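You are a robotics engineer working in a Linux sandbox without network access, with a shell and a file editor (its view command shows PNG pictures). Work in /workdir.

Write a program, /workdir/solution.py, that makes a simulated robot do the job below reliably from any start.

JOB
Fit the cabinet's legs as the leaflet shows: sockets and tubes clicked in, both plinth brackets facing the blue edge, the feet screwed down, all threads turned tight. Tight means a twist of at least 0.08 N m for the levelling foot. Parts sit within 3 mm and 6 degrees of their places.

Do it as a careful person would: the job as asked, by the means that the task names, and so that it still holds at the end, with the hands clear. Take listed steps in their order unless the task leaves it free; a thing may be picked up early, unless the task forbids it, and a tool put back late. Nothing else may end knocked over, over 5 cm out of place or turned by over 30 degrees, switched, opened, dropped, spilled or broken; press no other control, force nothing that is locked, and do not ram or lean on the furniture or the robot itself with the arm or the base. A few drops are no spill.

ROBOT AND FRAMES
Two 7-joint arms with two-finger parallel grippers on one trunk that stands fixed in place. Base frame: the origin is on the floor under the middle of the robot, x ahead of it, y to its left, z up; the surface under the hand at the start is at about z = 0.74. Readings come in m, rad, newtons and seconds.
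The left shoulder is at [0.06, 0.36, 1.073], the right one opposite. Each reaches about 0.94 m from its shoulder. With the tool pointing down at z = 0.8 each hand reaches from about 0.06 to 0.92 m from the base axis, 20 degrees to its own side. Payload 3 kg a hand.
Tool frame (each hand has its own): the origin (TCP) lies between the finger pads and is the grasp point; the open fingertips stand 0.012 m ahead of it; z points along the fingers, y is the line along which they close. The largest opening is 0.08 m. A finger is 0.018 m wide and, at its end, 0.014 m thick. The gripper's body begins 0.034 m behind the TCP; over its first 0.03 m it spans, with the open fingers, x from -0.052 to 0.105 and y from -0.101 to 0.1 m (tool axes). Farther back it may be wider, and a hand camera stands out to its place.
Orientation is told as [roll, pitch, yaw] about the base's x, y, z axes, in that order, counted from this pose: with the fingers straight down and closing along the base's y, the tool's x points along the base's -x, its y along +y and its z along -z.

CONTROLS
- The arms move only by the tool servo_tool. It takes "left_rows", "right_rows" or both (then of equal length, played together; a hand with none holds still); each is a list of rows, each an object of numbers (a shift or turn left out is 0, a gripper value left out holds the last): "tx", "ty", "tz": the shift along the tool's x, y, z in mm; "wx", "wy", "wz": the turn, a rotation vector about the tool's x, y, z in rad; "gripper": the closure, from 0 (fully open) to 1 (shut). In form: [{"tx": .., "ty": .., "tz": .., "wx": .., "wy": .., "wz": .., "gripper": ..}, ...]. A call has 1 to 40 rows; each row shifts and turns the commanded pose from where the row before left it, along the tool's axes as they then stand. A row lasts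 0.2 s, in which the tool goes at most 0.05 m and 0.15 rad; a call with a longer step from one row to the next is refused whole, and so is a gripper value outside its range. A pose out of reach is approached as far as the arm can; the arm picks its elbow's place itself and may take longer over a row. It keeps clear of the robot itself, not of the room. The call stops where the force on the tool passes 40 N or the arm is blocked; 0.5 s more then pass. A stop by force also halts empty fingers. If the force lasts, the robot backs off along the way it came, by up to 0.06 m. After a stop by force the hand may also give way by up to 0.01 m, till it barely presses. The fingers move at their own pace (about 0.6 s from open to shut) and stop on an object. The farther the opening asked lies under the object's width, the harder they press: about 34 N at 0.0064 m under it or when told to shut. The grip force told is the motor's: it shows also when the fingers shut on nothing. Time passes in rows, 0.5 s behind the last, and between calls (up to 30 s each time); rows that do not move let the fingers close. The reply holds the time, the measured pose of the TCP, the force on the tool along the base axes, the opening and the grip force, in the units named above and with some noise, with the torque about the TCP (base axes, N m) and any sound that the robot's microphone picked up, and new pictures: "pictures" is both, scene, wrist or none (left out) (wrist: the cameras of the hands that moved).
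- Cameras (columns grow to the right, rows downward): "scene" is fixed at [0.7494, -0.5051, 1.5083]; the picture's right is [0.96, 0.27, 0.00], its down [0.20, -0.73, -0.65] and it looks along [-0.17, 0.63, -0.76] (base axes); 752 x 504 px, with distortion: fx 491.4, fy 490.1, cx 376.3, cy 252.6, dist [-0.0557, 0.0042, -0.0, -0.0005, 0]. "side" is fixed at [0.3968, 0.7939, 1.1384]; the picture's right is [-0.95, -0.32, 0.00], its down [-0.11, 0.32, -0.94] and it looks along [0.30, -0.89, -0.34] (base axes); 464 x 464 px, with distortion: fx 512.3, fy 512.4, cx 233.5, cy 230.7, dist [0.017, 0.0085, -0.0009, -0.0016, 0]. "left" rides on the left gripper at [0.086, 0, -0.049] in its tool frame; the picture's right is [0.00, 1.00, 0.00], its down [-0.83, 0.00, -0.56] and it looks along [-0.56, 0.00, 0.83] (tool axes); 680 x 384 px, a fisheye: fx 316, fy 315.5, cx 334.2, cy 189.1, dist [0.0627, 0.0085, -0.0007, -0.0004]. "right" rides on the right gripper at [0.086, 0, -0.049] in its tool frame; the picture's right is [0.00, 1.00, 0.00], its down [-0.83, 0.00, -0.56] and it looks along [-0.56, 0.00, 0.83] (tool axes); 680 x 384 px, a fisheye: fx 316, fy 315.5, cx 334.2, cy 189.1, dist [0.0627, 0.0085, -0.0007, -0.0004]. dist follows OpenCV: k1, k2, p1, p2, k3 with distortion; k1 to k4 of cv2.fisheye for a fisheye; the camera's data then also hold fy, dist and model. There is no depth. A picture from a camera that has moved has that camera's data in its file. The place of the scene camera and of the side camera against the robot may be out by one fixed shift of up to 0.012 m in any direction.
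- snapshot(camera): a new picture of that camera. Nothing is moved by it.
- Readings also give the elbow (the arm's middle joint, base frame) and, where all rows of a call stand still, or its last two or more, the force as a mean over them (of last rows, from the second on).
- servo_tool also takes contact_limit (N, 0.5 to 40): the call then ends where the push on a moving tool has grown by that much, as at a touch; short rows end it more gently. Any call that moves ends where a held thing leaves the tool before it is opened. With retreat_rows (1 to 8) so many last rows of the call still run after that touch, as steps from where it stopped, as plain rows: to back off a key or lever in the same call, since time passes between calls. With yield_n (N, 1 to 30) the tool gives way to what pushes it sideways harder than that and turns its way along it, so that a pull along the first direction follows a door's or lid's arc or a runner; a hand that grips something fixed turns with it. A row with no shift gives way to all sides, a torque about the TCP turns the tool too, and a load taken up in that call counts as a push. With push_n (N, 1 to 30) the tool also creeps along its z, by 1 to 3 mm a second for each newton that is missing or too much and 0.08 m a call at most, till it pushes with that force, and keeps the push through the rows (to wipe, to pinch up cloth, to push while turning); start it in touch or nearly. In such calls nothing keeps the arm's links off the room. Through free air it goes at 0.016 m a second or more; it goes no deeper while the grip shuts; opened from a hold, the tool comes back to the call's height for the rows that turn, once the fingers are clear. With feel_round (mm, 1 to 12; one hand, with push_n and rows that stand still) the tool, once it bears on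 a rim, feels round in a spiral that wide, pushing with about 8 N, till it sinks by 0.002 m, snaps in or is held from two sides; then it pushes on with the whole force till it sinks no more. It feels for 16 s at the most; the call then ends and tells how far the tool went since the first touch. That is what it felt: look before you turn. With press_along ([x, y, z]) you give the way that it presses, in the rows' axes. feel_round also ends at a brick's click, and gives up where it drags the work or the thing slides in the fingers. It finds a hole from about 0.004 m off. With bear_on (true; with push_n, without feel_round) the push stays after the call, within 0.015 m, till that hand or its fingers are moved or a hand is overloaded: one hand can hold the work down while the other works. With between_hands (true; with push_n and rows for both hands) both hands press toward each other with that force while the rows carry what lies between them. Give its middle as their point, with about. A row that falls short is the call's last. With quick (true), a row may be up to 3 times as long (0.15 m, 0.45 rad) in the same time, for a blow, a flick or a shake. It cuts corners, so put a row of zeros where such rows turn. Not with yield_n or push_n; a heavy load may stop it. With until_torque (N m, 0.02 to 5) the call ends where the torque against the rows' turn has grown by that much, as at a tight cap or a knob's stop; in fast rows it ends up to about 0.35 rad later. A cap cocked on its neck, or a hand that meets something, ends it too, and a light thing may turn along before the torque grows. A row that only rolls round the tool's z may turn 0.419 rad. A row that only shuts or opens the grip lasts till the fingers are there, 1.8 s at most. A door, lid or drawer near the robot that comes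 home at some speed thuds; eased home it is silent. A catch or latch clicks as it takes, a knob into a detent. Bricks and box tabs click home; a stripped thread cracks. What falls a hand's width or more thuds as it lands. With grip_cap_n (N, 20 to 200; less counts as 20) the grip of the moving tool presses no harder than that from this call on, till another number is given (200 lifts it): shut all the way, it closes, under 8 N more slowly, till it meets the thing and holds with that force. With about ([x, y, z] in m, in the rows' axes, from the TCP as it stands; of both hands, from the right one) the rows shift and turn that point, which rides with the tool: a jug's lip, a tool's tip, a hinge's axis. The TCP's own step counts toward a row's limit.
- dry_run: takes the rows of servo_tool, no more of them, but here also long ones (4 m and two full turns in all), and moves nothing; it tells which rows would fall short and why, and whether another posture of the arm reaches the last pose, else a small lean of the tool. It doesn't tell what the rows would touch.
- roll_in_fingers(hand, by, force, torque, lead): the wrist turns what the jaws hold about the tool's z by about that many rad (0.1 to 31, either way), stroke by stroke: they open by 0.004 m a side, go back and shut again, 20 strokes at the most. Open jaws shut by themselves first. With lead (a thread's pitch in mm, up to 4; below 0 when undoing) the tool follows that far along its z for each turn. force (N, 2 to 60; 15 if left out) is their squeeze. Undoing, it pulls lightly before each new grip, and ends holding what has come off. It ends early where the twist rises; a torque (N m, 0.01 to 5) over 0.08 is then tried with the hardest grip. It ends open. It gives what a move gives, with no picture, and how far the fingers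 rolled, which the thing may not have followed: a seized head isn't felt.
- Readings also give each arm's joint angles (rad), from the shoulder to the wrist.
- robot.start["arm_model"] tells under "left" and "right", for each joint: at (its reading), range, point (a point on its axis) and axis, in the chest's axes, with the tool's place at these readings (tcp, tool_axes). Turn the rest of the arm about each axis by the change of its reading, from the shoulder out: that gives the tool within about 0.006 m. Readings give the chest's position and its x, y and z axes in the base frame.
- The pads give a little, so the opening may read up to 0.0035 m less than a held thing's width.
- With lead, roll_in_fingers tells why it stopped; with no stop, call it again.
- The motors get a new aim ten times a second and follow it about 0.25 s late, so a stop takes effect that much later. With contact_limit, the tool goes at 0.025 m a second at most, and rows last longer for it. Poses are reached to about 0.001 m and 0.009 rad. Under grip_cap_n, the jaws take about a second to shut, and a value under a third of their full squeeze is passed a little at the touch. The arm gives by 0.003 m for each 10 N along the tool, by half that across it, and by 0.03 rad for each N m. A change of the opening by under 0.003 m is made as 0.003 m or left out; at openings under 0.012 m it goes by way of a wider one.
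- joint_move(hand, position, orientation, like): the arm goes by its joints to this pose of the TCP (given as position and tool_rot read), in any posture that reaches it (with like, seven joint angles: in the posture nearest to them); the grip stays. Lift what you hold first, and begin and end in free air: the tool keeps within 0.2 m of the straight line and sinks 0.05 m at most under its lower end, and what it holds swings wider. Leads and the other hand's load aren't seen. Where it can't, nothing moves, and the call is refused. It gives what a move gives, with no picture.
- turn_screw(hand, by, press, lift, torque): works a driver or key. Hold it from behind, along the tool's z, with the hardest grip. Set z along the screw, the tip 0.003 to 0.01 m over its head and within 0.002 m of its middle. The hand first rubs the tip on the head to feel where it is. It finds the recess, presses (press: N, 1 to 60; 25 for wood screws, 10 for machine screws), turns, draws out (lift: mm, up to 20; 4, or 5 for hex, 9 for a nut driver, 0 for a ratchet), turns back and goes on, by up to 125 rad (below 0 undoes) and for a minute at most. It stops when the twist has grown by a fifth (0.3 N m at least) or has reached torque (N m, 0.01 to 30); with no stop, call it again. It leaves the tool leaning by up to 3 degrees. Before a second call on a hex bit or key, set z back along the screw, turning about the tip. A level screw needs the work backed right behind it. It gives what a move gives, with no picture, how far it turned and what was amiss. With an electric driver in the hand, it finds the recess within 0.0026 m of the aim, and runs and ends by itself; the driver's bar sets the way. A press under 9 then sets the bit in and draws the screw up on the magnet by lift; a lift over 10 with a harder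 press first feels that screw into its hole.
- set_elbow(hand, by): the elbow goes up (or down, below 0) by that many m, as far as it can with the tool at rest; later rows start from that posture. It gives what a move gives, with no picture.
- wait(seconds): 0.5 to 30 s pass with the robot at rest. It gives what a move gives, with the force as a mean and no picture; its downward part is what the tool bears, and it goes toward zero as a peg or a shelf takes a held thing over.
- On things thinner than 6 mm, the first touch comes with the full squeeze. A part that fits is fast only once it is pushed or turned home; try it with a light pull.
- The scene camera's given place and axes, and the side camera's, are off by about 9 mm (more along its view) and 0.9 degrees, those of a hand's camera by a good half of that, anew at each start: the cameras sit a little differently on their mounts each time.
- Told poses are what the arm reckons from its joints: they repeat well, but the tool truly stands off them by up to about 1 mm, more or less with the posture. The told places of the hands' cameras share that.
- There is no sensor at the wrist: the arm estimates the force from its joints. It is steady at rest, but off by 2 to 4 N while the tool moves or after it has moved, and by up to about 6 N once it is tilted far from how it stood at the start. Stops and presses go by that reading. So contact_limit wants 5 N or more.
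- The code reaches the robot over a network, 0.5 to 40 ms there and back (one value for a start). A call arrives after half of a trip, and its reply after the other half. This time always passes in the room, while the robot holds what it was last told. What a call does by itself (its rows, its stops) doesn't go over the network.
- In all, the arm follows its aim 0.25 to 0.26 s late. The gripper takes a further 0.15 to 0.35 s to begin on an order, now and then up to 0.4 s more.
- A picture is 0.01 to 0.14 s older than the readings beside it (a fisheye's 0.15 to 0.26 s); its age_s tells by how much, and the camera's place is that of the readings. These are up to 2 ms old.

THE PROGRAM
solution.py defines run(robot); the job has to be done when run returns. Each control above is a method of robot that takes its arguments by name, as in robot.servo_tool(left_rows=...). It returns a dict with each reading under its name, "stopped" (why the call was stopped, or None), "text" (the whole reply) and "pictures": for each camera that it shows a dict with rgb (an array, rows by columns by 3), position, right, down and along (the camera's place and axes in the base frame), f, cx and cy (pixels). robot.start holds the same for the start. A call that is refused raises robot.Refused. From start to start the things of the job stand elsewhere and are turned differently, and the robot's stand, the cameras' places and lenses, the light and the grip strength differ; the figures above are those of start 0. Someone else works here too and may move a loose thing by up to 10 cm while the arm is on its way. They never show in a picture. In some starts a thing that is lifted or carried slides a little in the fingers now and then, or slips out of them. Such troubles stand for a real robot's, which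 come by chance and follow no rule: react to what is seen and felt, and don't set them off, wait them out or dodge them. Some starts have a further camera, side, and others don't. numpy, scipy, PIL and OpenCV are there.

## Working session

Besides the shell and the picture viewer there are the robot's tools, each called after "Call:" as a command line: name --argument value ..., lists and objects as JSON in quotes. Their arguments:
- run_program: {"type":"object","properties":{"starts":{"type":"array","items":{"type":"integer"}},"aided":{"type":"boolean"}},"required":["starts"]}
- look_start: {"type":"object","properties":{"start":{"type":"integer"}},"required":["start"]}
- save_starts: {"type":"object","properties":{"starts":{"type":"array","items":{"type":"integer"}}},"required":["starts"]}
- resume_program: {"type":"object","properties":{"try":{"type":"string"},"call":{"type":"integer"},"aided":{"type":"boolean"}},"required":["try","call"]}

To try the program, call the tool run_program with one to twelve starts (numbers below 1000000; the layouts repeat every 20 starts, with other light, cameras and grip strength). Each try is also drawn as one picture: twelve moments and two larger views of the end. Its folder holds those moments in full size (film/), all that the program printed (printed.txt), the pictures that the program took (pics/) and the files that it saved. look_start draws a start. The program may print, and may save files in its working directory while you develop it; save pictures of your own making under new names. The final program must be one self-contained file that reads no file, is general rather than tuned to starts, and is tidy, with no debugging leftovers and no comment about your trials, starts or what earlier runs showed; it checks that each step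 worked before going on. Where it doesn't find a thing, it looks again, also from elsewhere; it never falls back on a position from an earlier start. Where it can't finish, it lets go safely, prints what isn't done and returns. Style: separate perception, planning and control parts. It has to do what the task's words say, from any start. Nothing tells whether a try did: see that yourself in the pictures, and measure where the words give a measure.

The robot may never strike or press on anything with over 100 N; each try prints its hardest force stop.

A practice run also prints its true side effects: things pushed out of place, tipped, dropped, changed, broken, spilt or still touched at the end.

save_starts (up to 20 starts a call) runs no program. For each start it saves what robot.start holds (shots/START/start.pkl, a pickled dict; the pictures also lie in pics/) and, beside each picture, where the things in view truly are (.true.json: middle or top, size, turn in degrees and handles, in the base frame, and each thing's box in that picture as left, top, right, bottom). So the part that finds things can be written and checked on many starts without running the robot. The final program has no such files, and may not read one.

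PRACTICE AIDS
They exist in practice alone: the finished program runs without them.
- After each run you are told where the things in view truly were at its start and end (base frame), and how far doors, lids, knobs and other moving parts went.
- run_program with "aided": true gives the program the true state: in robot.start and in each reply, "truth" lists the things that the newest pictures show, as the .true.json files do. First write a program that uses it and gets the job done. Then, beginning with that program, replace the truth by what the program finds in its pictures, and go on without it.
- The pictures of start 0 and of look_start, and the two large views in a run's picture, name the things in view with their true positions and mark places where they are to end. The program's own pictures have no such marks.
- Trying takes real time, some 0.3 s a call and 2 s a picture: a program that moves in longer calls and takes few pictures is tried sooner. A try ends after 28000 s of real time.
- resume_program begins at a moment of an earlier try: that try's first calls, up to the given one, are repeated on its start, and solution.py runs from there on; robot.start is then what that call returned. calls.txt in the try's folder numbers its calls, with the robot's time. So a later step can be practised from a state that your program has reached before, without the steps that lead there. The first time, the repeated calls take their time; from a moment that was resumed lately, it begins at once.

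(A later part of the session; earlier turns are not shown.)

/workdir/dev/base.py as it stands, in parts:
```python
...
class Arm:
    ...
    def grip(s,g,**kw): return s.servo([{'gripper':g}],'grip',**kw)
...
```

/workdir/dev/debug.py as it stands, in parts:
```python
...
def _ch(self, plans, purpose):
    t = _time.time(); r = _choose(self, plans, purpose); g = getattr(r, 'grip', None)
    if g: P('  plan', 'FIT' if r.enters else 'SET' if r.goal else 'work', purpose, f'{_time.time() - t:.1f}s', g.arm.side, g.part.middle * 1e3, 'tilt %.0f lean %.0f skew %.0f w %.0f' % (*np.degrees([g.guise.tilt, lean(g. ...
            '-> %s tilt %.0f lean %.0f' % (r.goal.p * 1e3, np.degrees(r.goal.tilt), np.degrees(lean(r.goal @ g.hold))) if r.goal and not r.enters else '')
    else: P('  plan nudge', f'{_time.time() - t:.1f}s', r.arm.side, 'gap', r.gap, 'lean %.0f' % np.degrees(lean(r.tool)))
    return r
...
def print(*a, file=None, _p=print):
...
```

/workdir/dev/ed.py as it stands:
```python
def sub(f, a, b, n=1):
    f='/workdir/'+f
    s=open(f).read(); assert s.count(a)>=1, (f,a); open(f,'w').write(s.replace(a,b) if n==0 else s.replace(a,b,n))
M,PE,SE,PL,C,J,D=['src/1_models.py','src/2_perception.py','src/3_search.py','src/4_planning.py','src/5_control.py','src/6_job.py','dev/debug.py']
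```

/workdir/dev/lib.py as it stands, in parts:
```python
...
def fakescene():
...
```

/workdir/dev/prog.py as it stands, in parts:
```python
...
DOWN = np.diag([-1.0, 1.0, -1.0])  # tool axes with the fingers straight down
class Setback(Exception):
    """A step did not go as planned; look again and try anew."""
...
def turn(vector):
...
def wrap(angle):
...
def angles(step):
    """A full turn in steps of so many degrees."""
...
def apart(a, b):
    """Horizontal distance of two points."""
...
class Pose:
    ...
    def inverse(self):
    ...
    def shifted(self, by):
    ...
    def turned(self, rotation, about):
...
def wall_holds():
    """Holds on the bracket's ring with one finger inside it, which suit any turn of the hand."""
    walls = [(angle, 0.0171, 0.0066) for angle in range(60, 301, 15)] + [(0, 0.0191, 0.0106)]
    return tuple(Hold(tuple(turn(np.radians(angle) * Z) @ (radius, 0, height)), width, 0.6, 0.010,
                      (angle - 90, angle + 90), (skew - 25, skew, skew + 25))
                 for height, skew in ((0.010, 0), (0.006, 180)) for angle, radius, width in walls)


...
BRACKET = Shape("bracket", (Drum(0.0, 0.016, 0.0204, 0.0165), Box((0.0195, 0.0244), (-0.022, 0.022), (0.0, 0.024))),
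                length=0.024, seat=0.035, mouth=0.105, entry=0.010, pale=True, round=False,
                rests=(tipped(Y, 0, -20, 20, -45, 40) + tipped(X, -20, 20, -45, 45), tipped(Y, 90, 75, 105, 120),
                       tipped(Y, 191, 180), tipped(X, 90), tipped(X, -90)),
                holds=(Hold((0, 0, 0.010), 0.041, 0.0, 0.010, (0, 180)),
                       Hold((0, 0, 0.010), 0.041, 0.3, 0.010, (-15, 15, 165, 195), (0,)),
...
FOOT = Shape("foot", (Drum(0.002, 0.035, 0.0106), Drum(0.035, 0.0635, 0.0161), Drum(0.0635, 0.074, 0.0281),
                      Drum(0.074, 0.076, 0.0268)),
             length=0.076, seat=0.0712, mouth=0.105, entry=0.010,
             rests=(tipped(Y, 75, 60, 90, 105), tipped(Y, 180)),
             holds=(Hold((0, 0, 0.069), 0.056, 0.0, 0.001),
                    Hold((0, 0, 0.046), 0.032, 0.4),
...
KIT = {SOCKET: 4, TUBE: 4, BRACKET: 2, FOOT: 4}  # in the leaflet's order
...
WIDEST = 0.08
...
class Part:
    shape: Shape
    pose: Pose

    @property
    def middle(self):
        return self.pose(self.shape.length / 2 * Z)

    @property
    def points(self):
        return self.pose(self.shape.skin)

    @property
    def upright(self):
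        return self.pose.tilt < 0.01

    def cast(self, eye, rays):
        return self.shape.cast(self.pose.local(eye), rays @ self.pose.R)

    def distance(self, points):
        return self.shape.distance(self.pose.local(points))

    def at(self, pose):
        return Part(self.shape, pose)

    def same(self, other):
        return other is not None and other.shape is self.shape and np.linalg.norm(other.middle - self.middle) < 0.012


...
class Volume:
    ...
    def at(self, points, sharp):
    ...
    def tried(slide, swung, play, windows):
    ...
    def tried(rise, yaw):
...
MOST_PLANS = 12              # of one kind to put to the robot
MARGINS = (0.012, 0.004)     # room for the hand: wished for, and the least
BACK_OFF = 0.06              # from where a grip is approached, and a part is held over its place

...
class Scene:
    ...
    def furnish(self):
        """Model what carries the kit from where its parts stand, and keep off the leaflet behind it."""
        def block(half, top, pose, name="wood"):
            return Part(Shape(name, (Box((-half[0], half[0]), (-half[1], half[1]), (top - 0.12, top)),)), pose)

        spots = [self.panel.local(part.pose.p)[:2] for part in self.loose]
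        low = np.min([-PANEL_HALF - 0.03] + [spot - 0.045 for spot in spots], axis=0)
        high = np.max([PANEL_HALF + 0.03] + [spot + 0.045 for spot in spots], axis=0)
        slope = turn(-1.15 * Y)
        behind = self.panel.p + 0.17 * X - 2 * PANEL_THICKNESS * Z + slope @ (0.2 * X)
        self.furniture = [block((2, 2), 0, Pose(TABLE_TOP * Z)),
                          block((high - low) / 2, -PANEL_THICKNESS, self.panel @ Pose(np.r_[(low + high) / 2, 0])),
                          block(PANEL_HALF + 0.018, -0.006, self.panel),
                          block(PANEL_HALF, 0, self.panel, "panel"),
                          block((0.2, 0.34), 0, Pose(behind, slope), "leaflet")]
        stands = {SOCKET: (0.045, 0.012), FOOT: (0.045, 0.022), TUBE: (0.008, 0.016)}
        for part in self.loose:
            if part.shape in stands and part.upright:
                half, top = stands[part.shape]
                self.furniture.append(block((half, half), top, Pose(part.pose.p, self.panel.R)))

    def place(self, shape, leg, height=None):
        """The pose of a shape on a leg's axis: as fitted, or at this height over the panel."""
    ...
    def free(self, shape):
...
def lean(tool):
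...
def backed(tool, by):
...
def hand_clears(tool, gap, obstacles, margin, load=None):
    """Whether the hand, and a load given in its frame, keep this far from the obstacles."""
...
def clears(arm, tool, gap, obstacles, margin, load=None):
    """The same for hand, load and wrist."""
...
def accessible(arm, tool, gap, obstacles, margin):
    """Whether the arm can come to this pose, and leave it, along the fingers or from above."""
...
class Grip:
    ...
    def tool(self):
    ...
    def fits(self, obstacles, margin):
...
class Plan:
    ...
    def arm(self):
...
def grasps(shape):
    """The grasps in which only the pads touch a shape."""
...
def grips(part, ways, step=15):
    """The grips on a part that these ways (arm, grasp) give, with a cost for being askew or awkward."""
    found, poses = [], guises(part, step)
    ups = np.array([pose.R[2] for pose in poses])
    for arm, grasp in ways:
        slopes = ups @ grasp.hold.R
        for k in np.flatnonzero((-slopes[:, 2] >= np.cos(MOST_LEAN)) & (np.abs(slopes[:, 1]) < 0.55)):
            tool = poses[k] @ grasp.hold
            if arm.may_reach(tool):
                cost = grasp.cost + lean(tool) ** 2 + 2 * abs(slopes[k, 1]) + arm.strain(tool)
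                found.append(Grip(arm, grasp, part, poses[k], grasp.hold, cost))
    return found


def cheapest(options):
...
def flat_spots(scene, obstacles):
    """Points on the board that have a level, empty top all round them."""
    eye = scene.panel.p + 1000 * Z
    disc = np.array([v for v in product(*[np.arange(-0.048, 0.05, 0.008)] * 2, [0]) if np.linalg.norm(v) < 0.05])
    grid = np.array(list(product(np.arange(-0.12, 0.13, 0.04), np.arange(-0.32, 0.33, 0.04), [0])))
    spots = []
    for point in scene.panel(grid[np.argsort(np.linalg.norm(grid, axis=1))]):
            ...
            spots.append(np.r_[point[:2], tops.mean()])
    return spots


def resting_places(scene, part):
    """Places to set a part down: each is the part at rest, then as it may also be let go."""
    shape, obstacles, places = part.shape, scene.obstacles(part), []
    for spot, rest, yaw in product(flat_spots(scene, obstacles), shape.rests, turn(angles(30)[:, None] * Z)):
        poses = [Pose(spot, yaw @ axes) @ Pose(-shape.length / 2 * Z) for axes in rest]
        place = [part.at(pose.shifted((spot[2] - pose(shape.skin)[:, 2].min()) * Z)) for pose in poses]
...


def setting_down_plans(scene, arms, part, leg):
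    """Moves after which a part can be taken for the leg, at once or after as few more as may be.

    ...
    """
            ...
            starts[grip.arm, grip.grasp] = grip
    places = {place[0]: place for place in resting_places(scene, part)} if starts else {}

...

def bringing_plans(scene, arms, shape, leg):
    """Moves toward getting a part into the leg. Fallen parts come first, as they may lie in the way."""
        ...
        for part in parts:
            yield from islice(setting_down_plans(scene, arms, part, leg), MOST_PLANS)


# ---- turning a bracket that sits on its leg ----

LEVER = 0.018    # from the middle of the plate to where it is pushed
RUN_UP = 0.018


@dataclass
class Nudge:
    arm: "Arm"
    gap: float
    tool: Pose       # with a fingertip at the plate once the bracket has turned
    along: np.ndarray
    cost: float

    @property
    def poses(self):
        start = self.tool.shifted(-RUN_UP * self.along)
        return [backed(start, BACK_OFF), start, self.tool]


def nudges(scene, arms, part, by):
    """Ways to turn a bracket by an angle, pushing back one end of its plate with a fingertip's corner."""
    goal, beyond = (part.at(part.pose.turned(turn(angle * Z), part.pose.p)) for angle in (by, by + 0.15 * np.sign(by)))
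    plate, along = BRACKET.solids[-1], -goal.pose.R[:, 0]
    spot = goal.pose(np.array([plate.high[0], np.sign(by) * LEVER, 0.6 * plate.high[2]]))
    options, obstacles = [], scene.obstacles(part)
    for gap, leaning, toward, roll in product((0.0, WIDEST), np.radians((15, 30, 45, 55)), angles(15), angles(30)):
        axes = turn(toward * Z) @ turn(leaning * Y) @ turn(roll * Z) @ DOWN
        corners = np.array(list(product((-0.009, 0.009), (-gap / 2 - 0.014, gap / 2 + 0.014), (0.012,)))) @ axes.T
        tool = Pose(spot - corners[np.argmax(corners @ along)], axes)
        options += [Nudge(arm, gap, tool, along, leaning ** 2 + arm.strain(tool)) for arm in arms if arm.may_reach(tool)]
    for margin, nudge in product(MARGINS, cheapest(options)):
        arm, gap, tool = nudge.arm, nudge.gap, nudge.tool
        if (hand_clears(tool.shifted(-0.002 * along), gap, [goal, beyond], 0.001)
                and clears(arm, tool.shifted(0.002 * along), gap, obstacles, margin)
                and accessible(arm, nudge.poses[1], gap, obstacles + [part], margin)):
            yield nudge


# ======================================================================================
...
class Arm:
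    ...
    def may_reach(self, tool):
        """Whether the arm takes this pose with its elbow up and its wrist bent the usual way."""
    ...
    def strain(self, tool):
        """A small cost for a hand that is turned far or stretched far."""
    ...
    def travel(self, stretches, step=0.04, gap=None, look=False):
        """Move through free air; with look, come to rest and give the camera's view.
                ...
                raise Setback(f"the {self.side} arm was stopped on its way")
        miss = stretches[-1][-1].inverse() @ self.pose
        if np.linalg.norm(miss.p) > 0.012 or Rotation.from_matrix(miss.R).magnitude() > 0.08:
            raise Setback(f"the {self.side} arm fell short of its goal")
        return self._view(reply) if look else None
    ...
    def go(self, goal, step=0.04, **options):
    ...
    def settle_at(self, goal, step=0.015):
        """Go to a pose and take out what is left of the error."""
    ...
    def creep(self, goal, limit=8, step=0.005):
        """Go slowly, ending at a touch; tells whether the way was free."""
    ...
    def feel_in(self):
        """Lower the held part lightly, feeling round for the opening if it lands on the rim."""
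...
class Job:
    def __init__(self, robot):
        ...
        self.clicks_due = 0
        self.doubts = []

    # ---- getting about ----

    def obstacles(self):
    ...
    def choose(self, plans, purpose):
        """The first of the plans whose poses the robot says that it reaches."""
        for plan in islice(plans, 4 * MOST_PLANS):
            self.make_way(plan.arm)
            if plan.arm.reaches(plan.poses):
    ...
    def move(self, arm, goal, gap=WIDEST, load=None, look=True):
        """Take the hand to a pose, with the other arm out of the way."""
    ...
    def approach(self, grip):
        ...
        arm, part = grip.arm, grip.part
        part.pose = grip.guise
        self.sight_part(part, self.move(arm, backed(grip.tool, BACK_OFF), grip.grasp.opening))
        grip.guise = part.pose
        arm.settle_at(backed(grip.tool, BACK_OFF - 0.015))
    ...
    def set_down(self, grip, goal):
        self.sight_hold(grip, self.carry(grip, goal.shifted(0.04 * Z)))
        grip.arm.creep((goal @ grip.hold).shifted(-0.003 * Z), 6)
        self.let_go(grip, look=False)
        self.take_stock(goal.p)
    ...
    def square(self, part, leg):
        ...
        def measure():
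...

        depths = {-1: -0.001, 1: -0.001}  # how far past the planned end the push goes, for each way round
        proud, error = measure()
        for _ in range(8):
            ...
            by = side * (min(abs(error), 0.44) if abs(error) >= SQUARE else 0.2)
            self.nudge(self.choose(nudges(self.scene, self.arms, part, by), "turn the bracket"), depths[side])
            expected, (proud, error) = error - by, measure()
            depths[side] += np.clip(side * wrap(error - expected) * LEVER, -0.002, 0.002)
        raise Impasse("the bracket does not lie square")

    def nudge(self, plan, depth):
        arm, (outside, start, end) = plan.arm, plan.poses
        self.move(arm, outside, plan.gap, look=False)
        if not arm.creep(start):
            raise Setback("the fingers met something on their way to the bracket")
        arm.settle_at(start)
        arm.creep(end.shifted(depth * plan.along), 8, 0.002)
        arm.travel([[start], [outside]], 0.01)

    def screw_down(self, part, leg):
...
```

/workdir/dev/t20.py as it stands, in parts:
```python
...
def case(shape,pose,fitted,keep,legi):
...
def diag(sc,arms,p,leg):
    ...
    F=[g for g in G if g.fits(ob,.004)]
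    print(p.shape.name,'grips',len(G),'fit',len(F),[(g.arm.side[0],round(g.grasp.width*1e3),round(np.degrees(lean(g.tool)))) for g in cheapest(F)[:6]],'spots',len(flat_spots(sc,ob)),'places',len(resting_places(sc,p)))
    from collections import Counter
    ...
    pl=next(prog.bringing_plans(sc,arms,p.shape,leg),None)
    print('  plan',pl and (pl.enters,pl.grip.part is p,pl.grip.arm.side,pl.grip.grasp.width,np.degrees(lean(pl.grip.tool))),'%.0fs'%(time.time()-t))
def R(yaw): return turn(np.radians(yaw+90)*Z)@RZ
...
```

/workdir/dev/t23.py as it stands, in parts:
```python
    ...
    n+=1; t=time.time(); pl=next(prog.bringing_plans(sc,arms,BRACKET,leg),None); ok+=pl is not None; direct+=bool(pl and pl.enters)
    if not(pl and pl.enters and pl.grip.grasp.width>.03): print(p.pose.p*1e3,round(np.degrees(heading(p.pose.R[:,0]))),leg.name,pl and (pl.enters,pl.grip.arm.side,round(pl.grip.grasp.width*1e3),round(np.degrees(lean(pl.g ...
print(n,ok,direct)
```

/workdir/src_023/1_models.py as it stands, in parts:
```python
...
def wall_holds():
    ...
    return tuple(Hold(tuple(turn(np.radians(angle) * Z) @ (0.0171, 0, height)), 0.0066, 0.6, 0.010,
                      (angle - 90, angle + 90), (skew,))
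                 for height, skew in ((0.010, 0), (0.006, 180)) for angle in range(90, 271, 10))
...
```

View /workdir/dev/a.png

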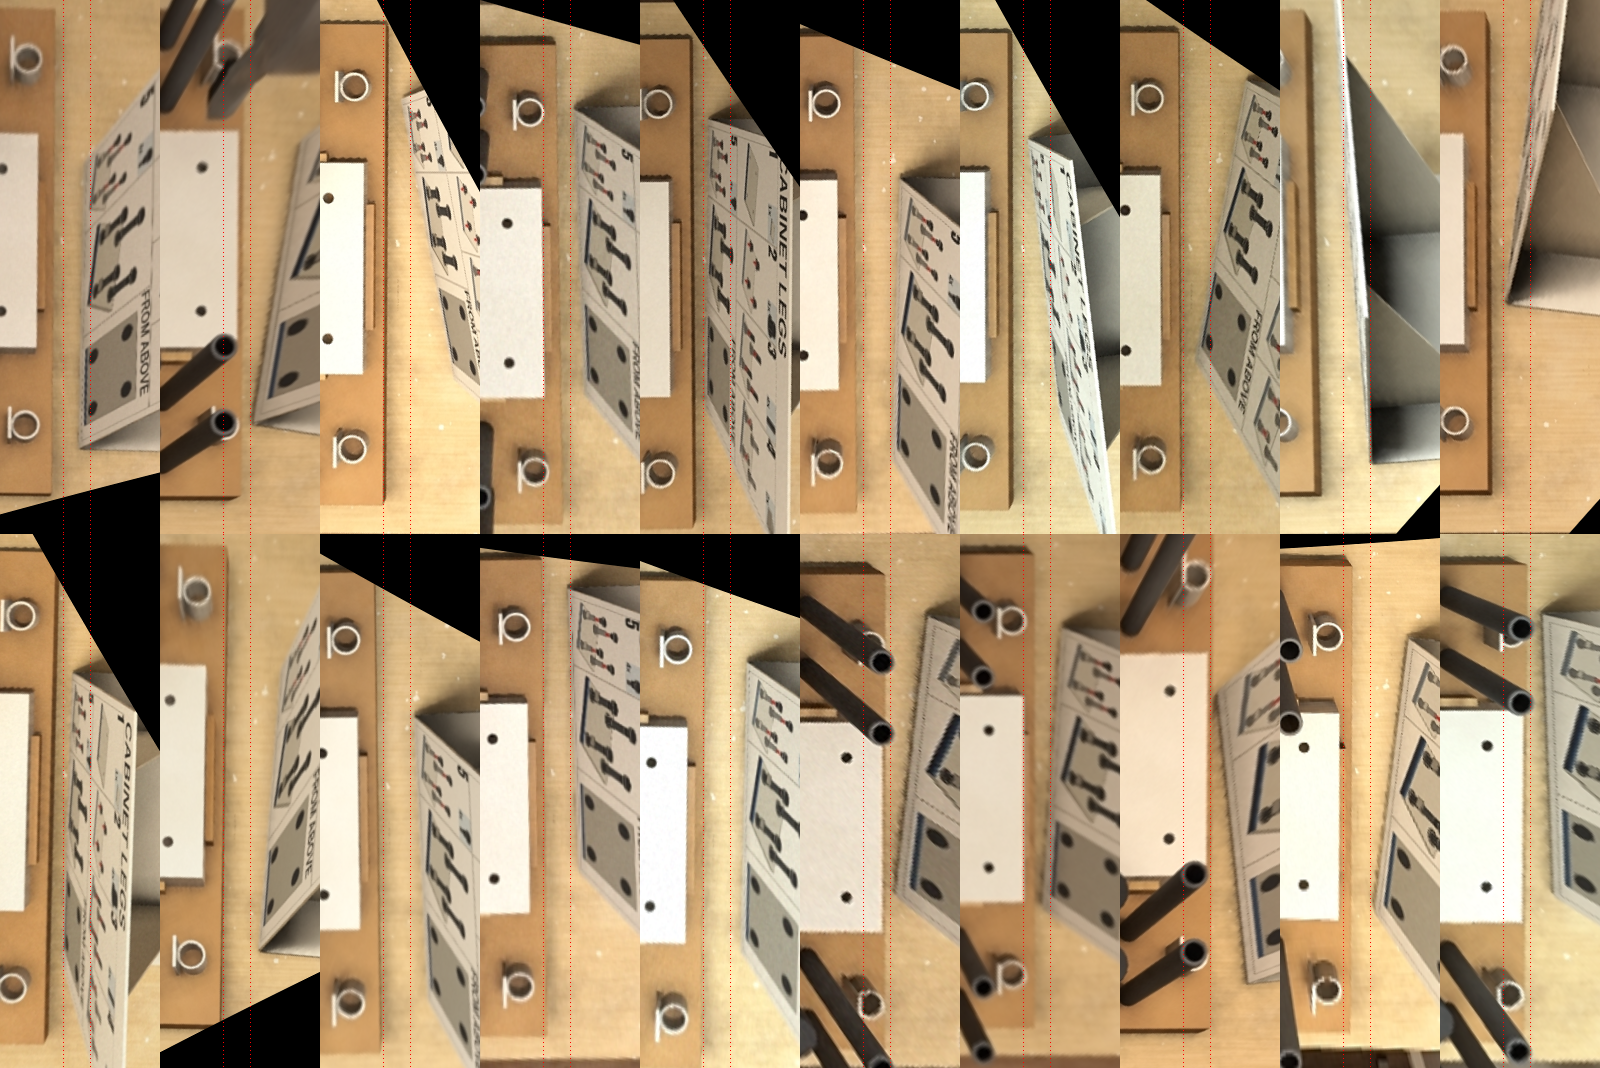

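```bash
cd /workdir; cat > /tmp/e2.py <<'EOF'
import sys; sys.path.insert(0,'/workdir/dev')
from ed import *
sub(PL,"behind = self.panel.p + 0.17 * X","behind = self.panel.p + 0.185 * X")
sub(PL,"np.arange(-0.12, 0.13, 0.04), np.arange(-0.32, 0.33, 0.04)","np.arange(-0.08, 0.11, 0.03), np.arange(-0.28, 0.29, 0.04)")
sub(PL,'''def resting_places(scene, part):
    """Places to set a part down: each is the part at rest, then as it may also be let go."""
    shape, obstacles, places = part.shape, scene.obstacles(part), []
    for spot, rest, yaw in product(flat_spots(scene, obstacles), shape.rests, turn(angles(30)[:, None] * Z)):
''','''def resting_places(scene, part, away_from):
    """Places to set a part down: each is the part at rest, then as it may also be let go."""
    shape, places = part.shape, []
    spots = [spot for spot in flat_spots(scene, scene.obstacles(part))
             if all(apart(spot, other.middle) > ELBOW_ROOM for other in away_from)]
    for spot, rest, yaw in product(spots, shape.rests, turn(angles(30)[:, None] * Z)):
''')
sub(PL,"def setting_down_plans(scene, arms, part, leg):","def setting_down_plans(scene, arms, part, leg, away_from=()):")
sub(PL,"resting_places(scene, part)} if starts","resting_places(scene, part, away_from)} if starts")
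sub(PL,'''def bringing_plans(scene, arms, shape, leg):''','''def clearing_plans(scene, arms, part, leg):
    """Moves that set aside a loose neighbour, first the one that bars the most grips on a part."""
    options = grips(part, list(product(arms, grasps(part.shape))))
    neighbours = [other for shape in KIT for other in scene.free(shape)
                  if other is not part and apart(other.middle, part.middle) < ELBOW_ROOM]
    fixed = [thing for thing in scene.obstacles(part) if thing not in neighbours]
    options = [grip for grip in options if grip.fits(fixed, min(MARGINS))]
    barred = {other: sum(not grip.fits([other], min(MARGINS)) for grip in options) for other in neighbours}
    for other in sorted(filter(barred.get, neighbours), key=barred.get, reverse=True):
        yield from islice(setting_down_plans(scene, arms, other, leg, [part]), MOST_PLANS)


def bringing_plans(scene, arms, shape, leg):''')
sub(PL,'''            yield from islice(setting_down_plans(scene, arms, part, leg), MOST_PLANS)

''','''            yield from islice(setting_down_plans(scene, arms, part, leg), MOST_PLANS)
    for part in scene.free(shape):
        yield from clearing_plans(scene, arms, part, leg)

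''')
sub(PL,"BACK_OFF = 0.06 ","ELBOW_ROOM = 0.14            # within which one part may hinder the grip on another\nBACK_OFF = 0.06 ")
sub('dev/t20.py',"len(resting_places(sc,p))","len(resting_places(sc,p,()))")
sub('dev/t20.py',"pl.grip.part is p,","pl.grip.part is p or (pl.grip.part.shape.name,pl.grip.part.pose.p,pl.goal.p,np.degrees(pl.goal.tilt)),")
sub('dev/t23.py',"(pl.enters,","(pl.enters,pl.grip.part.shape.name,")
EOF
python3 /tmp/e2.py; cd dev; OMP_NUM_THREADS=1 timeout 500 python3 t23.py & OMP_NUM_THREADS=1 timeout 500 python3 t20.py > /tmp/o; wait; cat /tmp/o
```

```text
{'socket': 43, 'tube': 57, 'bracket': 216, 'foot': 44}
[ 782.01 -156.45  758.  ] 180 leg 1 (False, 'bracket', 'right', 7, 0) 2s
[786.   254.47 758.  ] -162 leg 2 (False, 'bracket', 'left', 7, 0) 2s
[ 701.89 -231.85  758.  ] 176 leg 1 (False, 'foot', 'left', 56, 15) 1s
[ 708.55 -192.25  758.  ] 162 leg 2 (False, 'bracket', 'right', 7, 0) 2s
[712.52 289.39 758.  ] 150 leg 2 (False, 'bracket', 'left', 7, 0) 2s
[ 708.77 -229.72  758.  ] 154 leg 1 (False, 'bracket', 'right', 7, 0) 2s
[ 783.36 -143.2   758.  ] -169 leg 1 (False, 'bracket', 'right', 11, 0) 2s
[ 725.81 -158.36  758.  ] 155 leg 2 (False, 'foot', 'left', 56, 30) 1s
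[795.66 253.3  758.  ] -163 leg 1 (False, 'bracket', 'left', 7, 0) 2s
[705.03 318.21 758.  ] 162 leg 1 (False, 'bracket', 'left', 7, 0) 2s
[761.18 252.56 758.  ] 167 leg 1 (False, 'bracket', 'left', 7, 0) 2s
[ 781.93 -156.98  758.  ] 179 leg 1 (False, 'bracket', 'right', 7, 0) 2s
[ 722.79 -170.14  758.  ] 171 leg 2 (False, 'foot', 'left', 56, 30) 1s
60 60 47
c
bracket grips 62 fit 1 [('l', 7, 0)] spots 9 places 538
  blockers [('tube[755 150]', 45), ('wood[665  50]', 43), ('socket[755 150]', 36), ('wood[715 263]', 20), ('leaflet[932  50]', 13), ('panel[665  50]', 5)]
  plan (False, True, 'left', np.float64(0.0066), np.float64(8.537736462515939e-07)) 2s
c2
bracket grips 50 fit 5 [('l', 45, 0), ('l', 7, 0), ('l', 11, 0), ('l', 7, 0), ('l', 45, 15)] spots 9 places 538
  blockers [('tube[755 150]', 30), ('wood[665  50]', 27), ('socket[755 150]', 24), ('leaflet[932  50]', 12), ('panel[665  50]', 4), ('wood[715 263]', 3)]
  plan (True, True, 'left', np.float64(0.045), np.float64(8.537736462515939e-07)) 1s
c3
bracket grips 108 fit 0 [] spots 9 places 538
  blockers [('foot[ 630 -163]', 99), ('tube[575 -50]', 72), ('tube[755 -50]', 27), ('foot[ 540 -163]', 26), ('foot[ 630 -253]', 10), ('socket[575 -50]', 8)]
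  plan (False, ('foot', array([ 0.63, -0.16,  0.76]), array([0.53, 0.29, 0.78]), np.float64(59.999999999999986)), 'left', np.float64(0.056), np.float64(29.999999999999993)) 2s
d
socket grips 233 fit 0 [] spots 10 places 240
  blockers [('tube[715 263]', 216), ('tube[715 353]', 198), ('wood[665  50]', 183), ('wood[715 263]', 89), ('bracket[790 308]', 89), ('wood[630 353]', 80)]
  plan (False, ('tube', array([0.71, 0.35, 0.76]), array([0.62, 0.09, 0.78]), np.float64(0.0)), 'left', np.float64(0.032), np.float64(0.0)) 3s
t
tube grips 469 fit 0 [] spots 9 places 192
  blockers [('foot[ 630 -163]', 424), ('wood[665  50]', 362), ('wood[ 630 -163]', 306), ('tube[755 -50]', 277), ('panel[665  50]', 228), ('foot[ 630 -253]', 175)]
  plan (False, ('foot', array([ 0.63, -0.16,  0.76]), array([0.53, 0.29, 0.78]), np.float64(59.999999999999986)), 'left', np.float64(0.056), np.float64(29.999999999999993)) 3s
```

```bash
cd /workdir/dev; cat > t25.py <<'EOF'
from t20 import *
from collections import Counter
print(Counter((round(g.width*1e3),round(np.degrees(lean(g.hold)))) for g in grasps(BRACKET)))
for xy,yaw in (((.70189,-.23185),176),((.72581,-.15836),155),((.7228,-.1701),171)):
    sc,arms,p,leg=case(BRACKET,Pose(np.r_[xy,.758],turn(np.radians(yaw)*Z)),(2,2,2,2),lambda p:p.shape is FOOT,0)
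    ob=sc.obstacles(p)
    for g in grips(p,list(product(arms[1:],grasps(BRACKET)))):
        bl=[o.shape.name+str((o.pose.p[:2]*1e3).round().astype(int)) for o in ob if not g.fits([o],.004)]
        if len(bl)<=1: print(round(g.grasp.width*1e3),'lean',round(np.degrees(lean(g.tool))),'yaw',round(np.degrees(g.arm.yaw(g.tool))),bl)
    print()
EOF
python3 t25.py
```

```text
Counter({(7, 0): 30, (7, 180): 30, (16, 90): 10, (41, 0): 6, (41, 165): 4, (41, 150): 4, (41, 135): 4, (41, 120): 4, (41, 105): 4, (41, 90): 4, (41, 75): 4, (41, 60): 4, (41, 45): 4, (41, 30): 4, (41, 15): 4, (45, 165): 4, (45, 150): 4, (45, 135): 4, (45, 120): 4, (45, 105): 4, (45, 90): 4, (45, 75): 4, (45, 60): 4, (45, 45): 4, (45, 30): 4, (45, 15): 4, (44, 165): 4, (44, 150): 4, (44, 135): 4, (44, 75): 4, (44, 60): 4, (44, 45): 4, (44, 30): 4, (44, 15): 4, (41, 180): 2, (45, 180): 2, (45, 0): 2, (44, 180): 2, (44, 0): 2, (44, 90): 2, (44, 105): 2, (44, 120): 2, (11, 0): 2, (11, 180): 2})
41 lean 0 yaw 161 ['foot[ 630 -253]']
7 lean 0 yaw 161 ['foot[ 630 -253]']
7 lean 0 yaw -19 ['foot[ 630 -253]']
7 lean 0 yaw -79 ['foot[ 630 -253]']
7 lean 0 yaw 101 ['foot[ 630 -253]']
7 lean 0 yaw -64 ['foot[ 630 -253]']
7 lean 0 yaw 116 ['foot[ 630 -253]']
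7 lean 0 yaw 131 ['foot[ 630 -253]']
7 lean 0 yaw 146 ['foot[ 630 -253]']
7 lean 0 yaw 161 ['foot[ 630 -253]']
7 lean 0 yaw 176 ['foot[ 630 -253]']

45 lean 15 yaw 65 ['foot[ 630 -163]']
7 lean 0 yaw 170 ['wood[ 715 -163]']
7 lean 0 yaw 200 ['wood[ 715 -163]']

41 lean 15 yaw 171 ['socket[755 -50]']
41 lean 0 yaw 171 ['socket[755 -50]']
41 lean 15 yaw -9 ['socket[755 -50]']
44 lean 15 yaw -9 ['socket[755 -50]']
7 lean 0 yaw 171 ['wood[ 715 -163]']
7 lean 0 yaw 186 ['wood[ 715 -163]']
7 lean 0 yaw 201 ['wood[ 715 -163]']
```

```bash
cd /workdir; cat > /tmp/e3.py <<'EOF'
import sys; sys.path.insert(0,'/workdir/dev')
from ed import *
sub(M,"(angle - 90, angle + 90), (skew - 25, skew, skew + 25))","(angle - 90, angle + 90), (skew,))")
s=open('/workdir/'+PL).read()
s=s[:s.index("LEVER = 0.018")]+'''LEVER = 0.018    # from the middle of the plate to where it is pushed


@dataclass
class Nudge:
    arm: "Arm"
    gap: float
    track: list      # the tool's poses: off the plate, nearly at it, and at it once the bracket has turned
    along: np.ndarray
    cost: float

    @property
    def poses(self):
        return [backed(self.track[0], BACK_OFF), *self.track]


def nudges(scene, arms, part, by):
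    """Ways to turn a bracket by an angle with a fingertip's corner, which goes round with one end of its plate."""
    goal, beyond = (part.at(part.pose.turned(turn(angle * Z), part.pose.p)) for angle in (by, by + 0.15 * np.sign(by)))
    end, along = BRACKET.solids[-1].high * (1, 0, 0.6) + np.sign(by) * LEVER * Y, -goal.pose.R[:, 0]
    spots = [part.pose(end * (1, 0.5, 1) + 0.014 * X), part.pose(end * (1, 0.8, 1) + 0.003 * X), goal.pose(end)]
    options, obstacles = [], scene.obstacles(part)
    for gap, leaning, toward, roll in product((0.0, WIDEST), np.radians((15, 30, 45, 55)), angles(15), angles(30)):
        axes = turn(toward * Z) @ turn(leaning * Y) @ turn(roll * Z) @ DOWN
        corners = np.array(list(product((-0.009, 0.009), (-gap / 2 - 0.014, gap / 2 + 0.014), (0.012,)))) @ axes.T
        track = [Pose(spot - corners[np.argmax(corners @ along)], axes) for spot in spots]
        cost = 0.5 * leaning ** 2 + abs(axes[:, 1] @ along) + 0.5 * (gap > 0)
        options += [Nudge(arm, gap, track, along, cost + arm.strain(track[-1]))
                    for arm in arms if arm.may_reach(track[-1])]
    for margin, nudge in product(MARGINS, cheapest(options)):
        arm, gap, (first, near, last) = nudge.arm, nudge.gap, nudge.track
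        if (hand_clears(last.shifted(-0.002 * along), gap, [goal, beyond], 0.001)
                and hand_clears(near, gap, [part], 0.001)
                and clears(arm, last.shifted(0.002 * along), gap, obstacles, margin)
                and accessible(arm, first, gap, obstacles + [part], margin)):
            yield nudge
'''
open('/workdir/'+PL,'w').write(s)
sub(J,'''        depths = {-1: -0.001, 1: -0.001}  # how far past the planned end the push goes, for each way round
''','''        depths = {-1: 0.0, 1: 0.0}  # how far past the planned end the push goes, for each way round
''')
sub(J,'''            self.nudge(self.choose(nudges(self.scene, self.arms, part, by), "turn the bracket"), depths[side])
            expected, (proud, error) = error - by, measure()
            depths[side] += np.clip(side * wrap(error - expected) * LEVER, -0.002, 0.002)
''','''            plan = self.choose(nudges(self.scene, self.arms, part, by), "turn the bracket")
            finished, expected = self.nudge(plan, depths[side]), error - by
            proud, error = measure()
            depths[side] += finished * np.clip(side * wrap(error - expected) * LEVER, -0.004, 0.004)
''')
sub(J,'''        arm, (outside, start, end) = plan.arm, plan.poses
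        self.move(arm, outside, plan.gap, look=False)
        if not arm.creep(start):
            raise Setback("the fingers met something on their way to the bracket")
        arm.settle_at(start)
        arm.creep(end.shifted(depth * plan.along), 8, 0.002)
        arm.travel([[start], [outside]], 0.01)
''','''        """Push the bracket round; tells whether the push went all the way."""
        arm, (outside, first, near, last) = plan.arm, plan.poses
        self.move(arm, outside, plan.gap, look=False)
        if not arm.creep(first):
            raise Setback("the fingers met something on their way to the bracket")
        arm.settle_at(near, 0.005)
        finished = arm.creep(last.shifted(depth * plan.along), 10, 0.002)
        arm.travel([[arm.pose.shifted(-0.008 * plan.along)], [outside]], 0.01)
        return finished
''')
sub(D,"lean(r.tool)))","lean(r.track[0])), 'y.along %.2f' % (r.track[0].R[:, 1] @ r.along))")
# failed grips
sub(J,'''        self.doubts = []

''','''        self.doubts = []
        self.missed = []       # tool poses at which a part was not got hold of

''')
sub(J,'''        for plan in islice(plans, 4 * MOST_PLANS):
''','''        for plan in islice(plans, 4 * MOST_PLANS):
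''')
EOF
python3 /tmp/e3.py; cd dev; cat > t26.py <<'EOF'
from t20 import *
for n in (3,4):
  for legi in (0,1):
    for yaw in (-170,-120,-60,-25,-8,8,25,60,120):
        sc,arms=fakescene()
        for l in sc.legs: l.fitted=l.needs[:2 if n==3 else 4]
        sc.loose=[p for p in sc.loose if p.shape is FOOT and n==3]; leg=sc.legs[legi]
        p=Part(BRACKET,sc.place(BRACKET,leg)@Pose(0*Z,turn(np.radians(yaw)*Z))); t=time.time()
        r=next(nudges(sc,arms,p,-np.clip(np.radians(yaw),-.44,.44)),None)
        print(n,leg.name,yaw,r and (r.arm.side,r.gap,round(np.degrees(lean(r.track[0]))),round(r.track[0].R[:,1]@r.along,2),round(r.track[0].R[:,2]@r.along,2)),'%.1fs'%(time.time()-t))
EOF
python3 t26.py
```

```text
3 leg 1 -170 ('left', 0.0, 45, np.float64(0.04), np.float64(0.64)) 0.4s
3 leg 1 -120 ('right', 0.0, 45, np.float64(0.19), np.float64(0.3)) 0.4s
3 leg 1 -60 ('right', 0.0, 45, np.float64(-0.08), np.float64(0.7)) 0.4s
3 leg 1 -25 ('left', 0.08, 30, np.float64(-0.26), np.float64(0.48)) 0.5s
3 leg 1 -8 ('left', 0.0, 30, np.float64(0.64), np.float64(0.48)) 0.5s
3 leg 1 8 ('right', 0.0, 45, np.float64(0.13), np.float64(0.35)) 0.4s
3 leg 1 25 ('right', 0.0, 45, np.float64(0.13), np.float64(0.35)) 0.4s
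3 leg 1 60 ('right', 0.08, 55, np.float64(0.4), np.float64(0.15)) 0.7s
3 leg 1 120 ('right', 0.0, 30, np.float64(0.18), np.float64(0.49)) 0.8s
3 leg 2 -170 ('left', 0.0, 45, np.float64(0.06), np.float64(0.41)) 0.3s
3 leg 2 -120 ('left', 0.0, 45, np.float64(-0.18), np.float64(0.7)) 0.4s
3 leg 2 -60 ('right', 0.0, 45, np.float64(-0.04), np.float64(0.67)) 0.4s
3 leg 2 -25 ('left', 0.0, 45, np.float64(-0.13), np.float64(0.35)) 0.4s
3 leg 2 -8 ('left', 0.0, 45, np.float64(-0.13), np.float64(0.35)) 0.4s
3 leg 2 8 ('right', 0.0, 45, np.float64(-0.12), np.float64(0.68)) 0.4s
3 leg 2 25 ('right', 0.0, 45, np.float64(-0.12), np.float64(0.68)) 0.4s
3 leg 2 60 ('left', 0.0, 45, np.float64(-0.18), np.float64(0.7)) 0.4s
3 leg 2 120 ('left', 0.0, 45, np.float64(-0.2), np.float64(0.58)) 0.4s
4 leg 1 -170 None 1.3s
4 leg 1 -120 ('left', 0.08, 30, np.float64(-0.02), np.float64(0.45)) 0.9s
4 leg 1 -60 ('right', 0.0, 45, np.float64(-0.08), np.float64(0.7)) 0.4s
4 leg 1 -25 ('left', 0.0, 45, np.float64(-0.5), np.float64(0.61)) 0.5s
4 leg 1 -8 ('left', 0.0, 45, np.float64(-0.5), np.float64(0.61)) 0.5s
4 leg 1 8 ('left', 0.0, 55, np.float64(-0.5), np.float64(0.71)) 0.6s
4 leg 1 25 ('left', 0.0, 55, np.float64(-0.5), np.float64(0.71)) 0.5s
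4 leg 1 60 ('left', 0.0, 45, np.float64(0.08), np.float64(0.7)) 0.4s
4 leg 1 120 ('right', 0.08, 45, np.float64(0.18), np.float64(0.7)) 0.5s
4 leg 2 -170 ('left', 0.08, 45, np.float64(-0.2), np.float64(0.7)) 1.0s
4 leg 2 -120 ('left', 0.08, 45, np.float64(-0.18), np.float64(0.7)) 0.5s
4 leg 2 -60 ('right', 0.0, 45, np.float64(0.04), np.float64(0.67)) 0.4s
4 leg 2 -25 ('right', 0.0, 55, np.float64(0.18), np.float64(0.71)) 0.4s
4 leg 2 -8 ('right', 0.0, 55, np.float64(0.18), np.float64(0.71)) 0.4s
4 leg 2 8 ('right', 0.0, 45, np.float64(-0.12), np.float64(0.68)) 0.4s
4 leg 2 25 ('right', 0.0, 45, np.float64(-0.12), np.float64(0.68)) 0.4s
4 leg 2 60 ('left', 0.0, 55, np.float64(-0.18), np.float64(0.81)) 0.4s
4 leg 2 120 ('left', 0.08, 30, np.float64(-0.02), np.float64(0.45)) 0.9s
```

```bash
cd /workdir; cat > /tmp/e4.py <<'EOF'
import sys; sys.path.insert(0,'/workdir/dev')
from ed import *
sub(J,'''        self.missed = []       # tool poses at which a part was not got hold of
''','')
sub(M,'''    shape: Shape
    pose: Pose

    @property
    def middle''','''    shape: Shape
    pose: Pose
    tried: list = field(default_factory=list)  # tool poses in which a hand has gone for it

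    @property
    def middle''')
sub(M,'''    @property
    def axis(self):''','''    def near(self, other, distance, angle):
        return (np.linalg.norm(self.p - other.p) < distance
                and np.trace(self.R.T @ other.R) > 1 + 2 * np.cos(angle))

    @property
    def axis(self):''')
sub(PL,'''    """The grips on a part that these ways (arm, grasp) give, with a cost for being askew or awkward."""''',
'''    """The grips on a part that these ways (arm, grasp) give, with a cost for being askew, awkward or tried."""''')
sub(PL,'''            if arm.may_reach(tool):
                cost = grasp.cost + lean(tool) ** 2 + 2 * abs(slopes[k, 1]) + arm.strain(tool)
''','''            tries = sum(tool.near(pose, 0.008, 0.45) for pose in part.tried)
            if tries < 3 and arm.may_reach(tool):
                cost = grasp.cost + lean(tool) ** 2 + 2 * abs(slopes[k, 1]) + arm.strain(tool) + 1.5 * tries
''')
sub(J,'''        part.pose = grip.guise
''','''        part.pose = grip.guise
        part.tried.append(grip.tool)
''')
sub(C,'''        miss = stretches[-1][-1].inverse() @ self.pose
        if np.linalg.norm(miss.p) > 0.012 or Rotation.from_matrix(miss.R).magnitude() > 0.08:
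''','''        if not self.pose.near(stretches[-1][-1], 0.012, 0.08):
''')
sub(J,'''        grip.arm.creep((goal @ grip.hold).shifted(-0.003 * Z), 6)
''','''        arm, end = grip.arm, goal @ grip.hold
        arm.settle_at(end.shifted(0.025 * Z))
        arm.creep(end.shifted(-0.003 * Z), 6)
        if arm.pose.p[2] > end.p[2] + 0.006 and goal.tilt < 0.01:
            arm.feel_in()
''')
EOF
python3 /tmp/e4.py; cat dev/t22.py; grep -nE "find_parts|found|FAULT|^>>|truth" runs/023_start102/log.txt | awk -F: '$1>0' | cut -c1-190 | sed -n 1,70p
```

```text
from lib import *
import prog
def station_views(R,k,after='FAULT drop bracket'):
    """views before the k-th find_parts after a marker"""
    cal=runcal(R); L=open(R+'/log.txt').read().split('\n')
    fs=sorted(glob.glob(R+'/pics/*.png'),key=lambda f:int(os.path.basename(f).split('_')[0])); fs=[f for f in fs if '/000_' not in f and 'scene' not in f]
    idx=[i for i,l in enumerate(L) if l.rstrip().endswith('PIC')]
    m=[i for i,l in enumerate(L) if after in l][0]; F=[i for i,l in enumerate(L) if 'find_parts' in l and i>m]
    lo=F[k-1] if k else m; V=[]
    for f,i in zip(fs,idx):
        if lo<i<F[k] and 'look_round' in L[i]:
            side='left' if 'left' in f else 'right'
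            v=loadv(f,cal[side][0]); v.shift(cal['left'][1].p-cal[side][1].p); V.append(v)
    return V,cal['left'][1]
if __name__=='__main__':
    R='/workdir/runs/023_start102'
    V,panel=station_views(R,0); V2,_=station_views(R,3)
    c=np.array([.561,-.118,.780]); ims=[];ev=[]
    for v in V+V2:
        q=v.project(c).astype(int); h=50
        cr=lambda a:cv2.resize(np.pad(a,((h,h),(h,h),(0,0)))[q[1]:q[1]+2*h,q[0]:q[0]+2*h],None,fx=2,fy=2,interpolation=cv2.INTER_CUBIC)
        ims.append(cr(v.raw)); ev.append(cr(np.dstack([(255*evidence(v,True)).astype(np.uint8)]*3)))
    cv2.imwrite('a.png',np.vstack([np.hstack(ims),np.hstack(ev)])[:,:,::-1])
22:  find_parts  17 {'socket': 4, 'tube': 4, 'bracket': 2, 'foot': 4} [663.8 298.7 774.9] 150.6s
23:     found socket [539.  352.  758.9] tilt 0 true-fit [1.  1.  0.6] tilt 0 yaw -90.0
24:     found socket [538.9 262.1 758.9] tilt 0 true-fit [1.1 0.9 0.6] tilt 0 yaw -90.0
25:     found socket [629.  352.  758.7] tilt 0 true-fit [1.  1.  0.8] tilt 0 yaw -90.0
26:     found socket [629.  262.  758.8] tilt 0 true-fit [1.  1.  0.7] tilt 0 yaw -90.0
27:     found tube [714.1 261.9 756.5] tilt 0 true-fit [0.9 1.1 1.5] tilt 0 yaw -90.0
28:     found tube [ 713.6 -164.3  756.9] tilt 0 true-fit [1.4 1.3 1.1] tilt 0 yaw -90.0
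29:     found tube [714.3 352.1 756.3] tilt 0 true-fit [0.7 0.9 1.7] tilt 0 yaw -90.0
30:     found tube [ 713.6 -254.3  756.8] tilt 0 true-fit [1.4 1.3 1.2] tilt 0 yaw -90.0
31:     found foot [ 628.6 -164.3  757.6] tilt 0 true-fit [1.4 1.3 0.4] tilt 0 yaw -90.0
32:     found foot [ 628.4 -254.1  757.7] tilt 0 true-fit [1.6 1.1 0.3] tilt 0 yaw -90.0
33:     found foot [ 538.5 -254.   757.7] tilt 0 true-fit [1.5 1.  0.3] tilt 0 yaw -90.0
34:     found foot [ 538.6 -164.1  757.7] tilt 0 true-fit [1.4 1.1 0.3] tilt 0 yaw -90.0
35:     found bracket [ 788.3 -209.5  757.2] tilt 0 true-fit [-0.3  1.5  0.8] tilt 0 yaw -90.0
36:     found bracket [788.9 306.6 756.5] tilt 0 true-fit [-0.9  1.4  1.5] tilt 0 yaw -90.0
43:## FAULT drop socket 3
46:## truth [([0.571, 0.218, 0.786], 5, -87.0), ([0.63, 0.263, 0.783], 0, -90.0), ([0.54, 0.353, 0.783], 0, -90.0), ([0.63, 0.353, 0.783], 0, -90.0)]
47:>> socket on leg 3: the part slipped out of the fingers
59:  find_parts fallen 4 {'socket': 1} [582.4 199.4 774.9] 1.6s
60:     found socket [569.7 214.9 761.1] tilt 5 true-fit [1.  1.2 1.5] tilt 5 yaw -87.0
68:## FAULT slide [-1.2  0.  -2.3] [0.  5.2 0. ]
135:## FAULT slide [-1.3  0.   1. ] [0.  8.1 0. ]
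246:## FAULT drop bracket 18
249:## truth [([0.788, 0.308, 0.77], 0, -90.0), ([0.562, -0.117, 0.782], 49, -62.0)]
250:>> bracket on leg 1: the part slipped out of the fingers
259:  find_parts fallen 4 {'bracket': 1} [573.5 -51.3 774.9] 11.5s
264:  find_parts fallen 8 {'bracket': 1} [513.8  48.7 774.9] 14.3s
268:  find_parts fallen 11 {'bracket': 1} [663.8  48.7 774.9] 14.9s
276:  find_parts fallen 11 {'bracket': 1} [ 513.8 -201.3  774.9] 19.4s
285:  find_parts fallen 12 {'bracket': 1} [ 663.8 -201.3  774.9] 21.6s
287:  find_parts fallen 9 {'bracket': 1} [813.8  48.7 774.9] 10.0s
293:  find_parts fallen 11 {'bracket': 1} [ 813.8 -201.3  774.9] 14.9s
298:  find_parts fallen 11 {'bracket': 1} [513.8 298.7 774.9] 19.9s
305:  find_parts fallen 11 {'bracket': 1} [ 513.8 -401.3  774.9] 18.5s
312:  find_parts fallen 12 {'bracket': 1} [663.8 298.7 774.9] 29.3s
320:  find_parts fallen 12 {'bracket': 1} [ 663.8 -401.3  774.9] 21.7s
326:  find_parts fallen 11 {'bracket': 1} [813.8 298.7 774.9] 14.6s
331:  find_parts fallen 11 {'bracket': 1} [ 813.8 -401.3  774.9] 17.9s
336:  find_parts fallen 11 {'bracket': 1} [513.8 498.7 774.9] 19.6s
341:  find_parts fallen 12 {'bracket': 1} [663.8 498.7 774.9] 14.2s
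346:  find_parts fallen 11 {'bracket': 1} [813.8 498.7 774.9] 14.2s
355:>> bracket on leg 1: the part slipped out of the fingers
361:  find_parts fallen 3 {'bracket': 2} [750.6 241.2 774.9] 7.7s
362:     found bracket [760.1 244.6 757.1] tilt 0 true-fit [-1.1  1.4  0.9] tilt 0 yaw -96.0
368:  find_parts fallen 7 {'bracket': 1} [663.8 298.7 774.9] 14.9s
371:  find_parts fallen 9 {'bracket': 1} [813.8  48.7 774.9] 13.4s
375:  find_parts fallen 11 {'bracket': 1} [663.8  48.7 774.9] 24.1s
379:  find_parts fallen 11 {'bracket': 1} [513.8 298.7 774.9] 16.5s
383:  find_parts fallen 11 {'bracket': 1} [813.8 498.7 774.9] 13.1s
388:  find_parts fallen 12 {'bracket': 1} [663.8 498.7 774.9] 16.1s
393:  find_parts fallen 12 {'bracket': 1} [513.8  48.7 774.9] 19.3s
394:     found bracket [ 568.9 -128.   767. ] tilt 28 true-fit [-4.   6.1  4.5] tilt 49 yaw -63.0
395:>> bracket on leg 1: no way to take a bracket
401:  find_parts fallen 3 {'bracket': 2} [507.4 133.7 774.9] 14.2s
402:     found bracket [763.  244.7 772.1] tilt 171 true-fit [-2.   1.2  9.7] tilt 0 yaw -96.0
403:     found bracket [526.2 -71.7 761.7] tilt 81 true-fit [ 23.9 -45.   18.5] tilt 49 yaw -63.0
404:>> bracket on leg 1: no way to take a bracket
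410:  find_parts fallen 3 {'bracket': 2} [495.2 217.8 774.9] 12.1s
411:     found bracket [761.2 244.7 755.6] tilt 0 true-fit [-2.2  1.3  2.4] tilt 0 yaw -96.0
416:  find_parts fallen 7 {'bracket': 1} [513.8  48.7 774.9] 15.5s
422:  find_parts fallen 11 {'bracket': 1} [663.8 298.7 774.9] 19.8s
426:  find_parts fallen 11 {'bracket': 1} [663.8  48.7 774.9] 18.9s
430:  find_parts fallen 11 {'bracket': 1} [513.8 498.7 774.9] 20.6s
435:  find_parts fallen 12 {'bracket': 1} [663.8 498.7 774.9] 19.9s
440:  find_parts fallen 11 {'bracket': 1} [813.8 298.7 774.9] 19.5s
443:  find_parts fallen 10 {'bracket': 1} [813.8  48.7 774.9] 16.2s
452:  find_parts fallen 11 {'bracket': 1} [ 513.8 -201.3  774.9] 18.0s
457:  find_parts fallen 11 {'bracket': 1} [813.8 498.7 774.9] 13.8s
467:  find_parts fallen 12 {'bracket': 1} [ 663.8 -201.3  774.9] 23.9s
473:  find_parts fallen 11 {'bracket': 1} [ 813.8 -201.3  774.9] 24.1s
```

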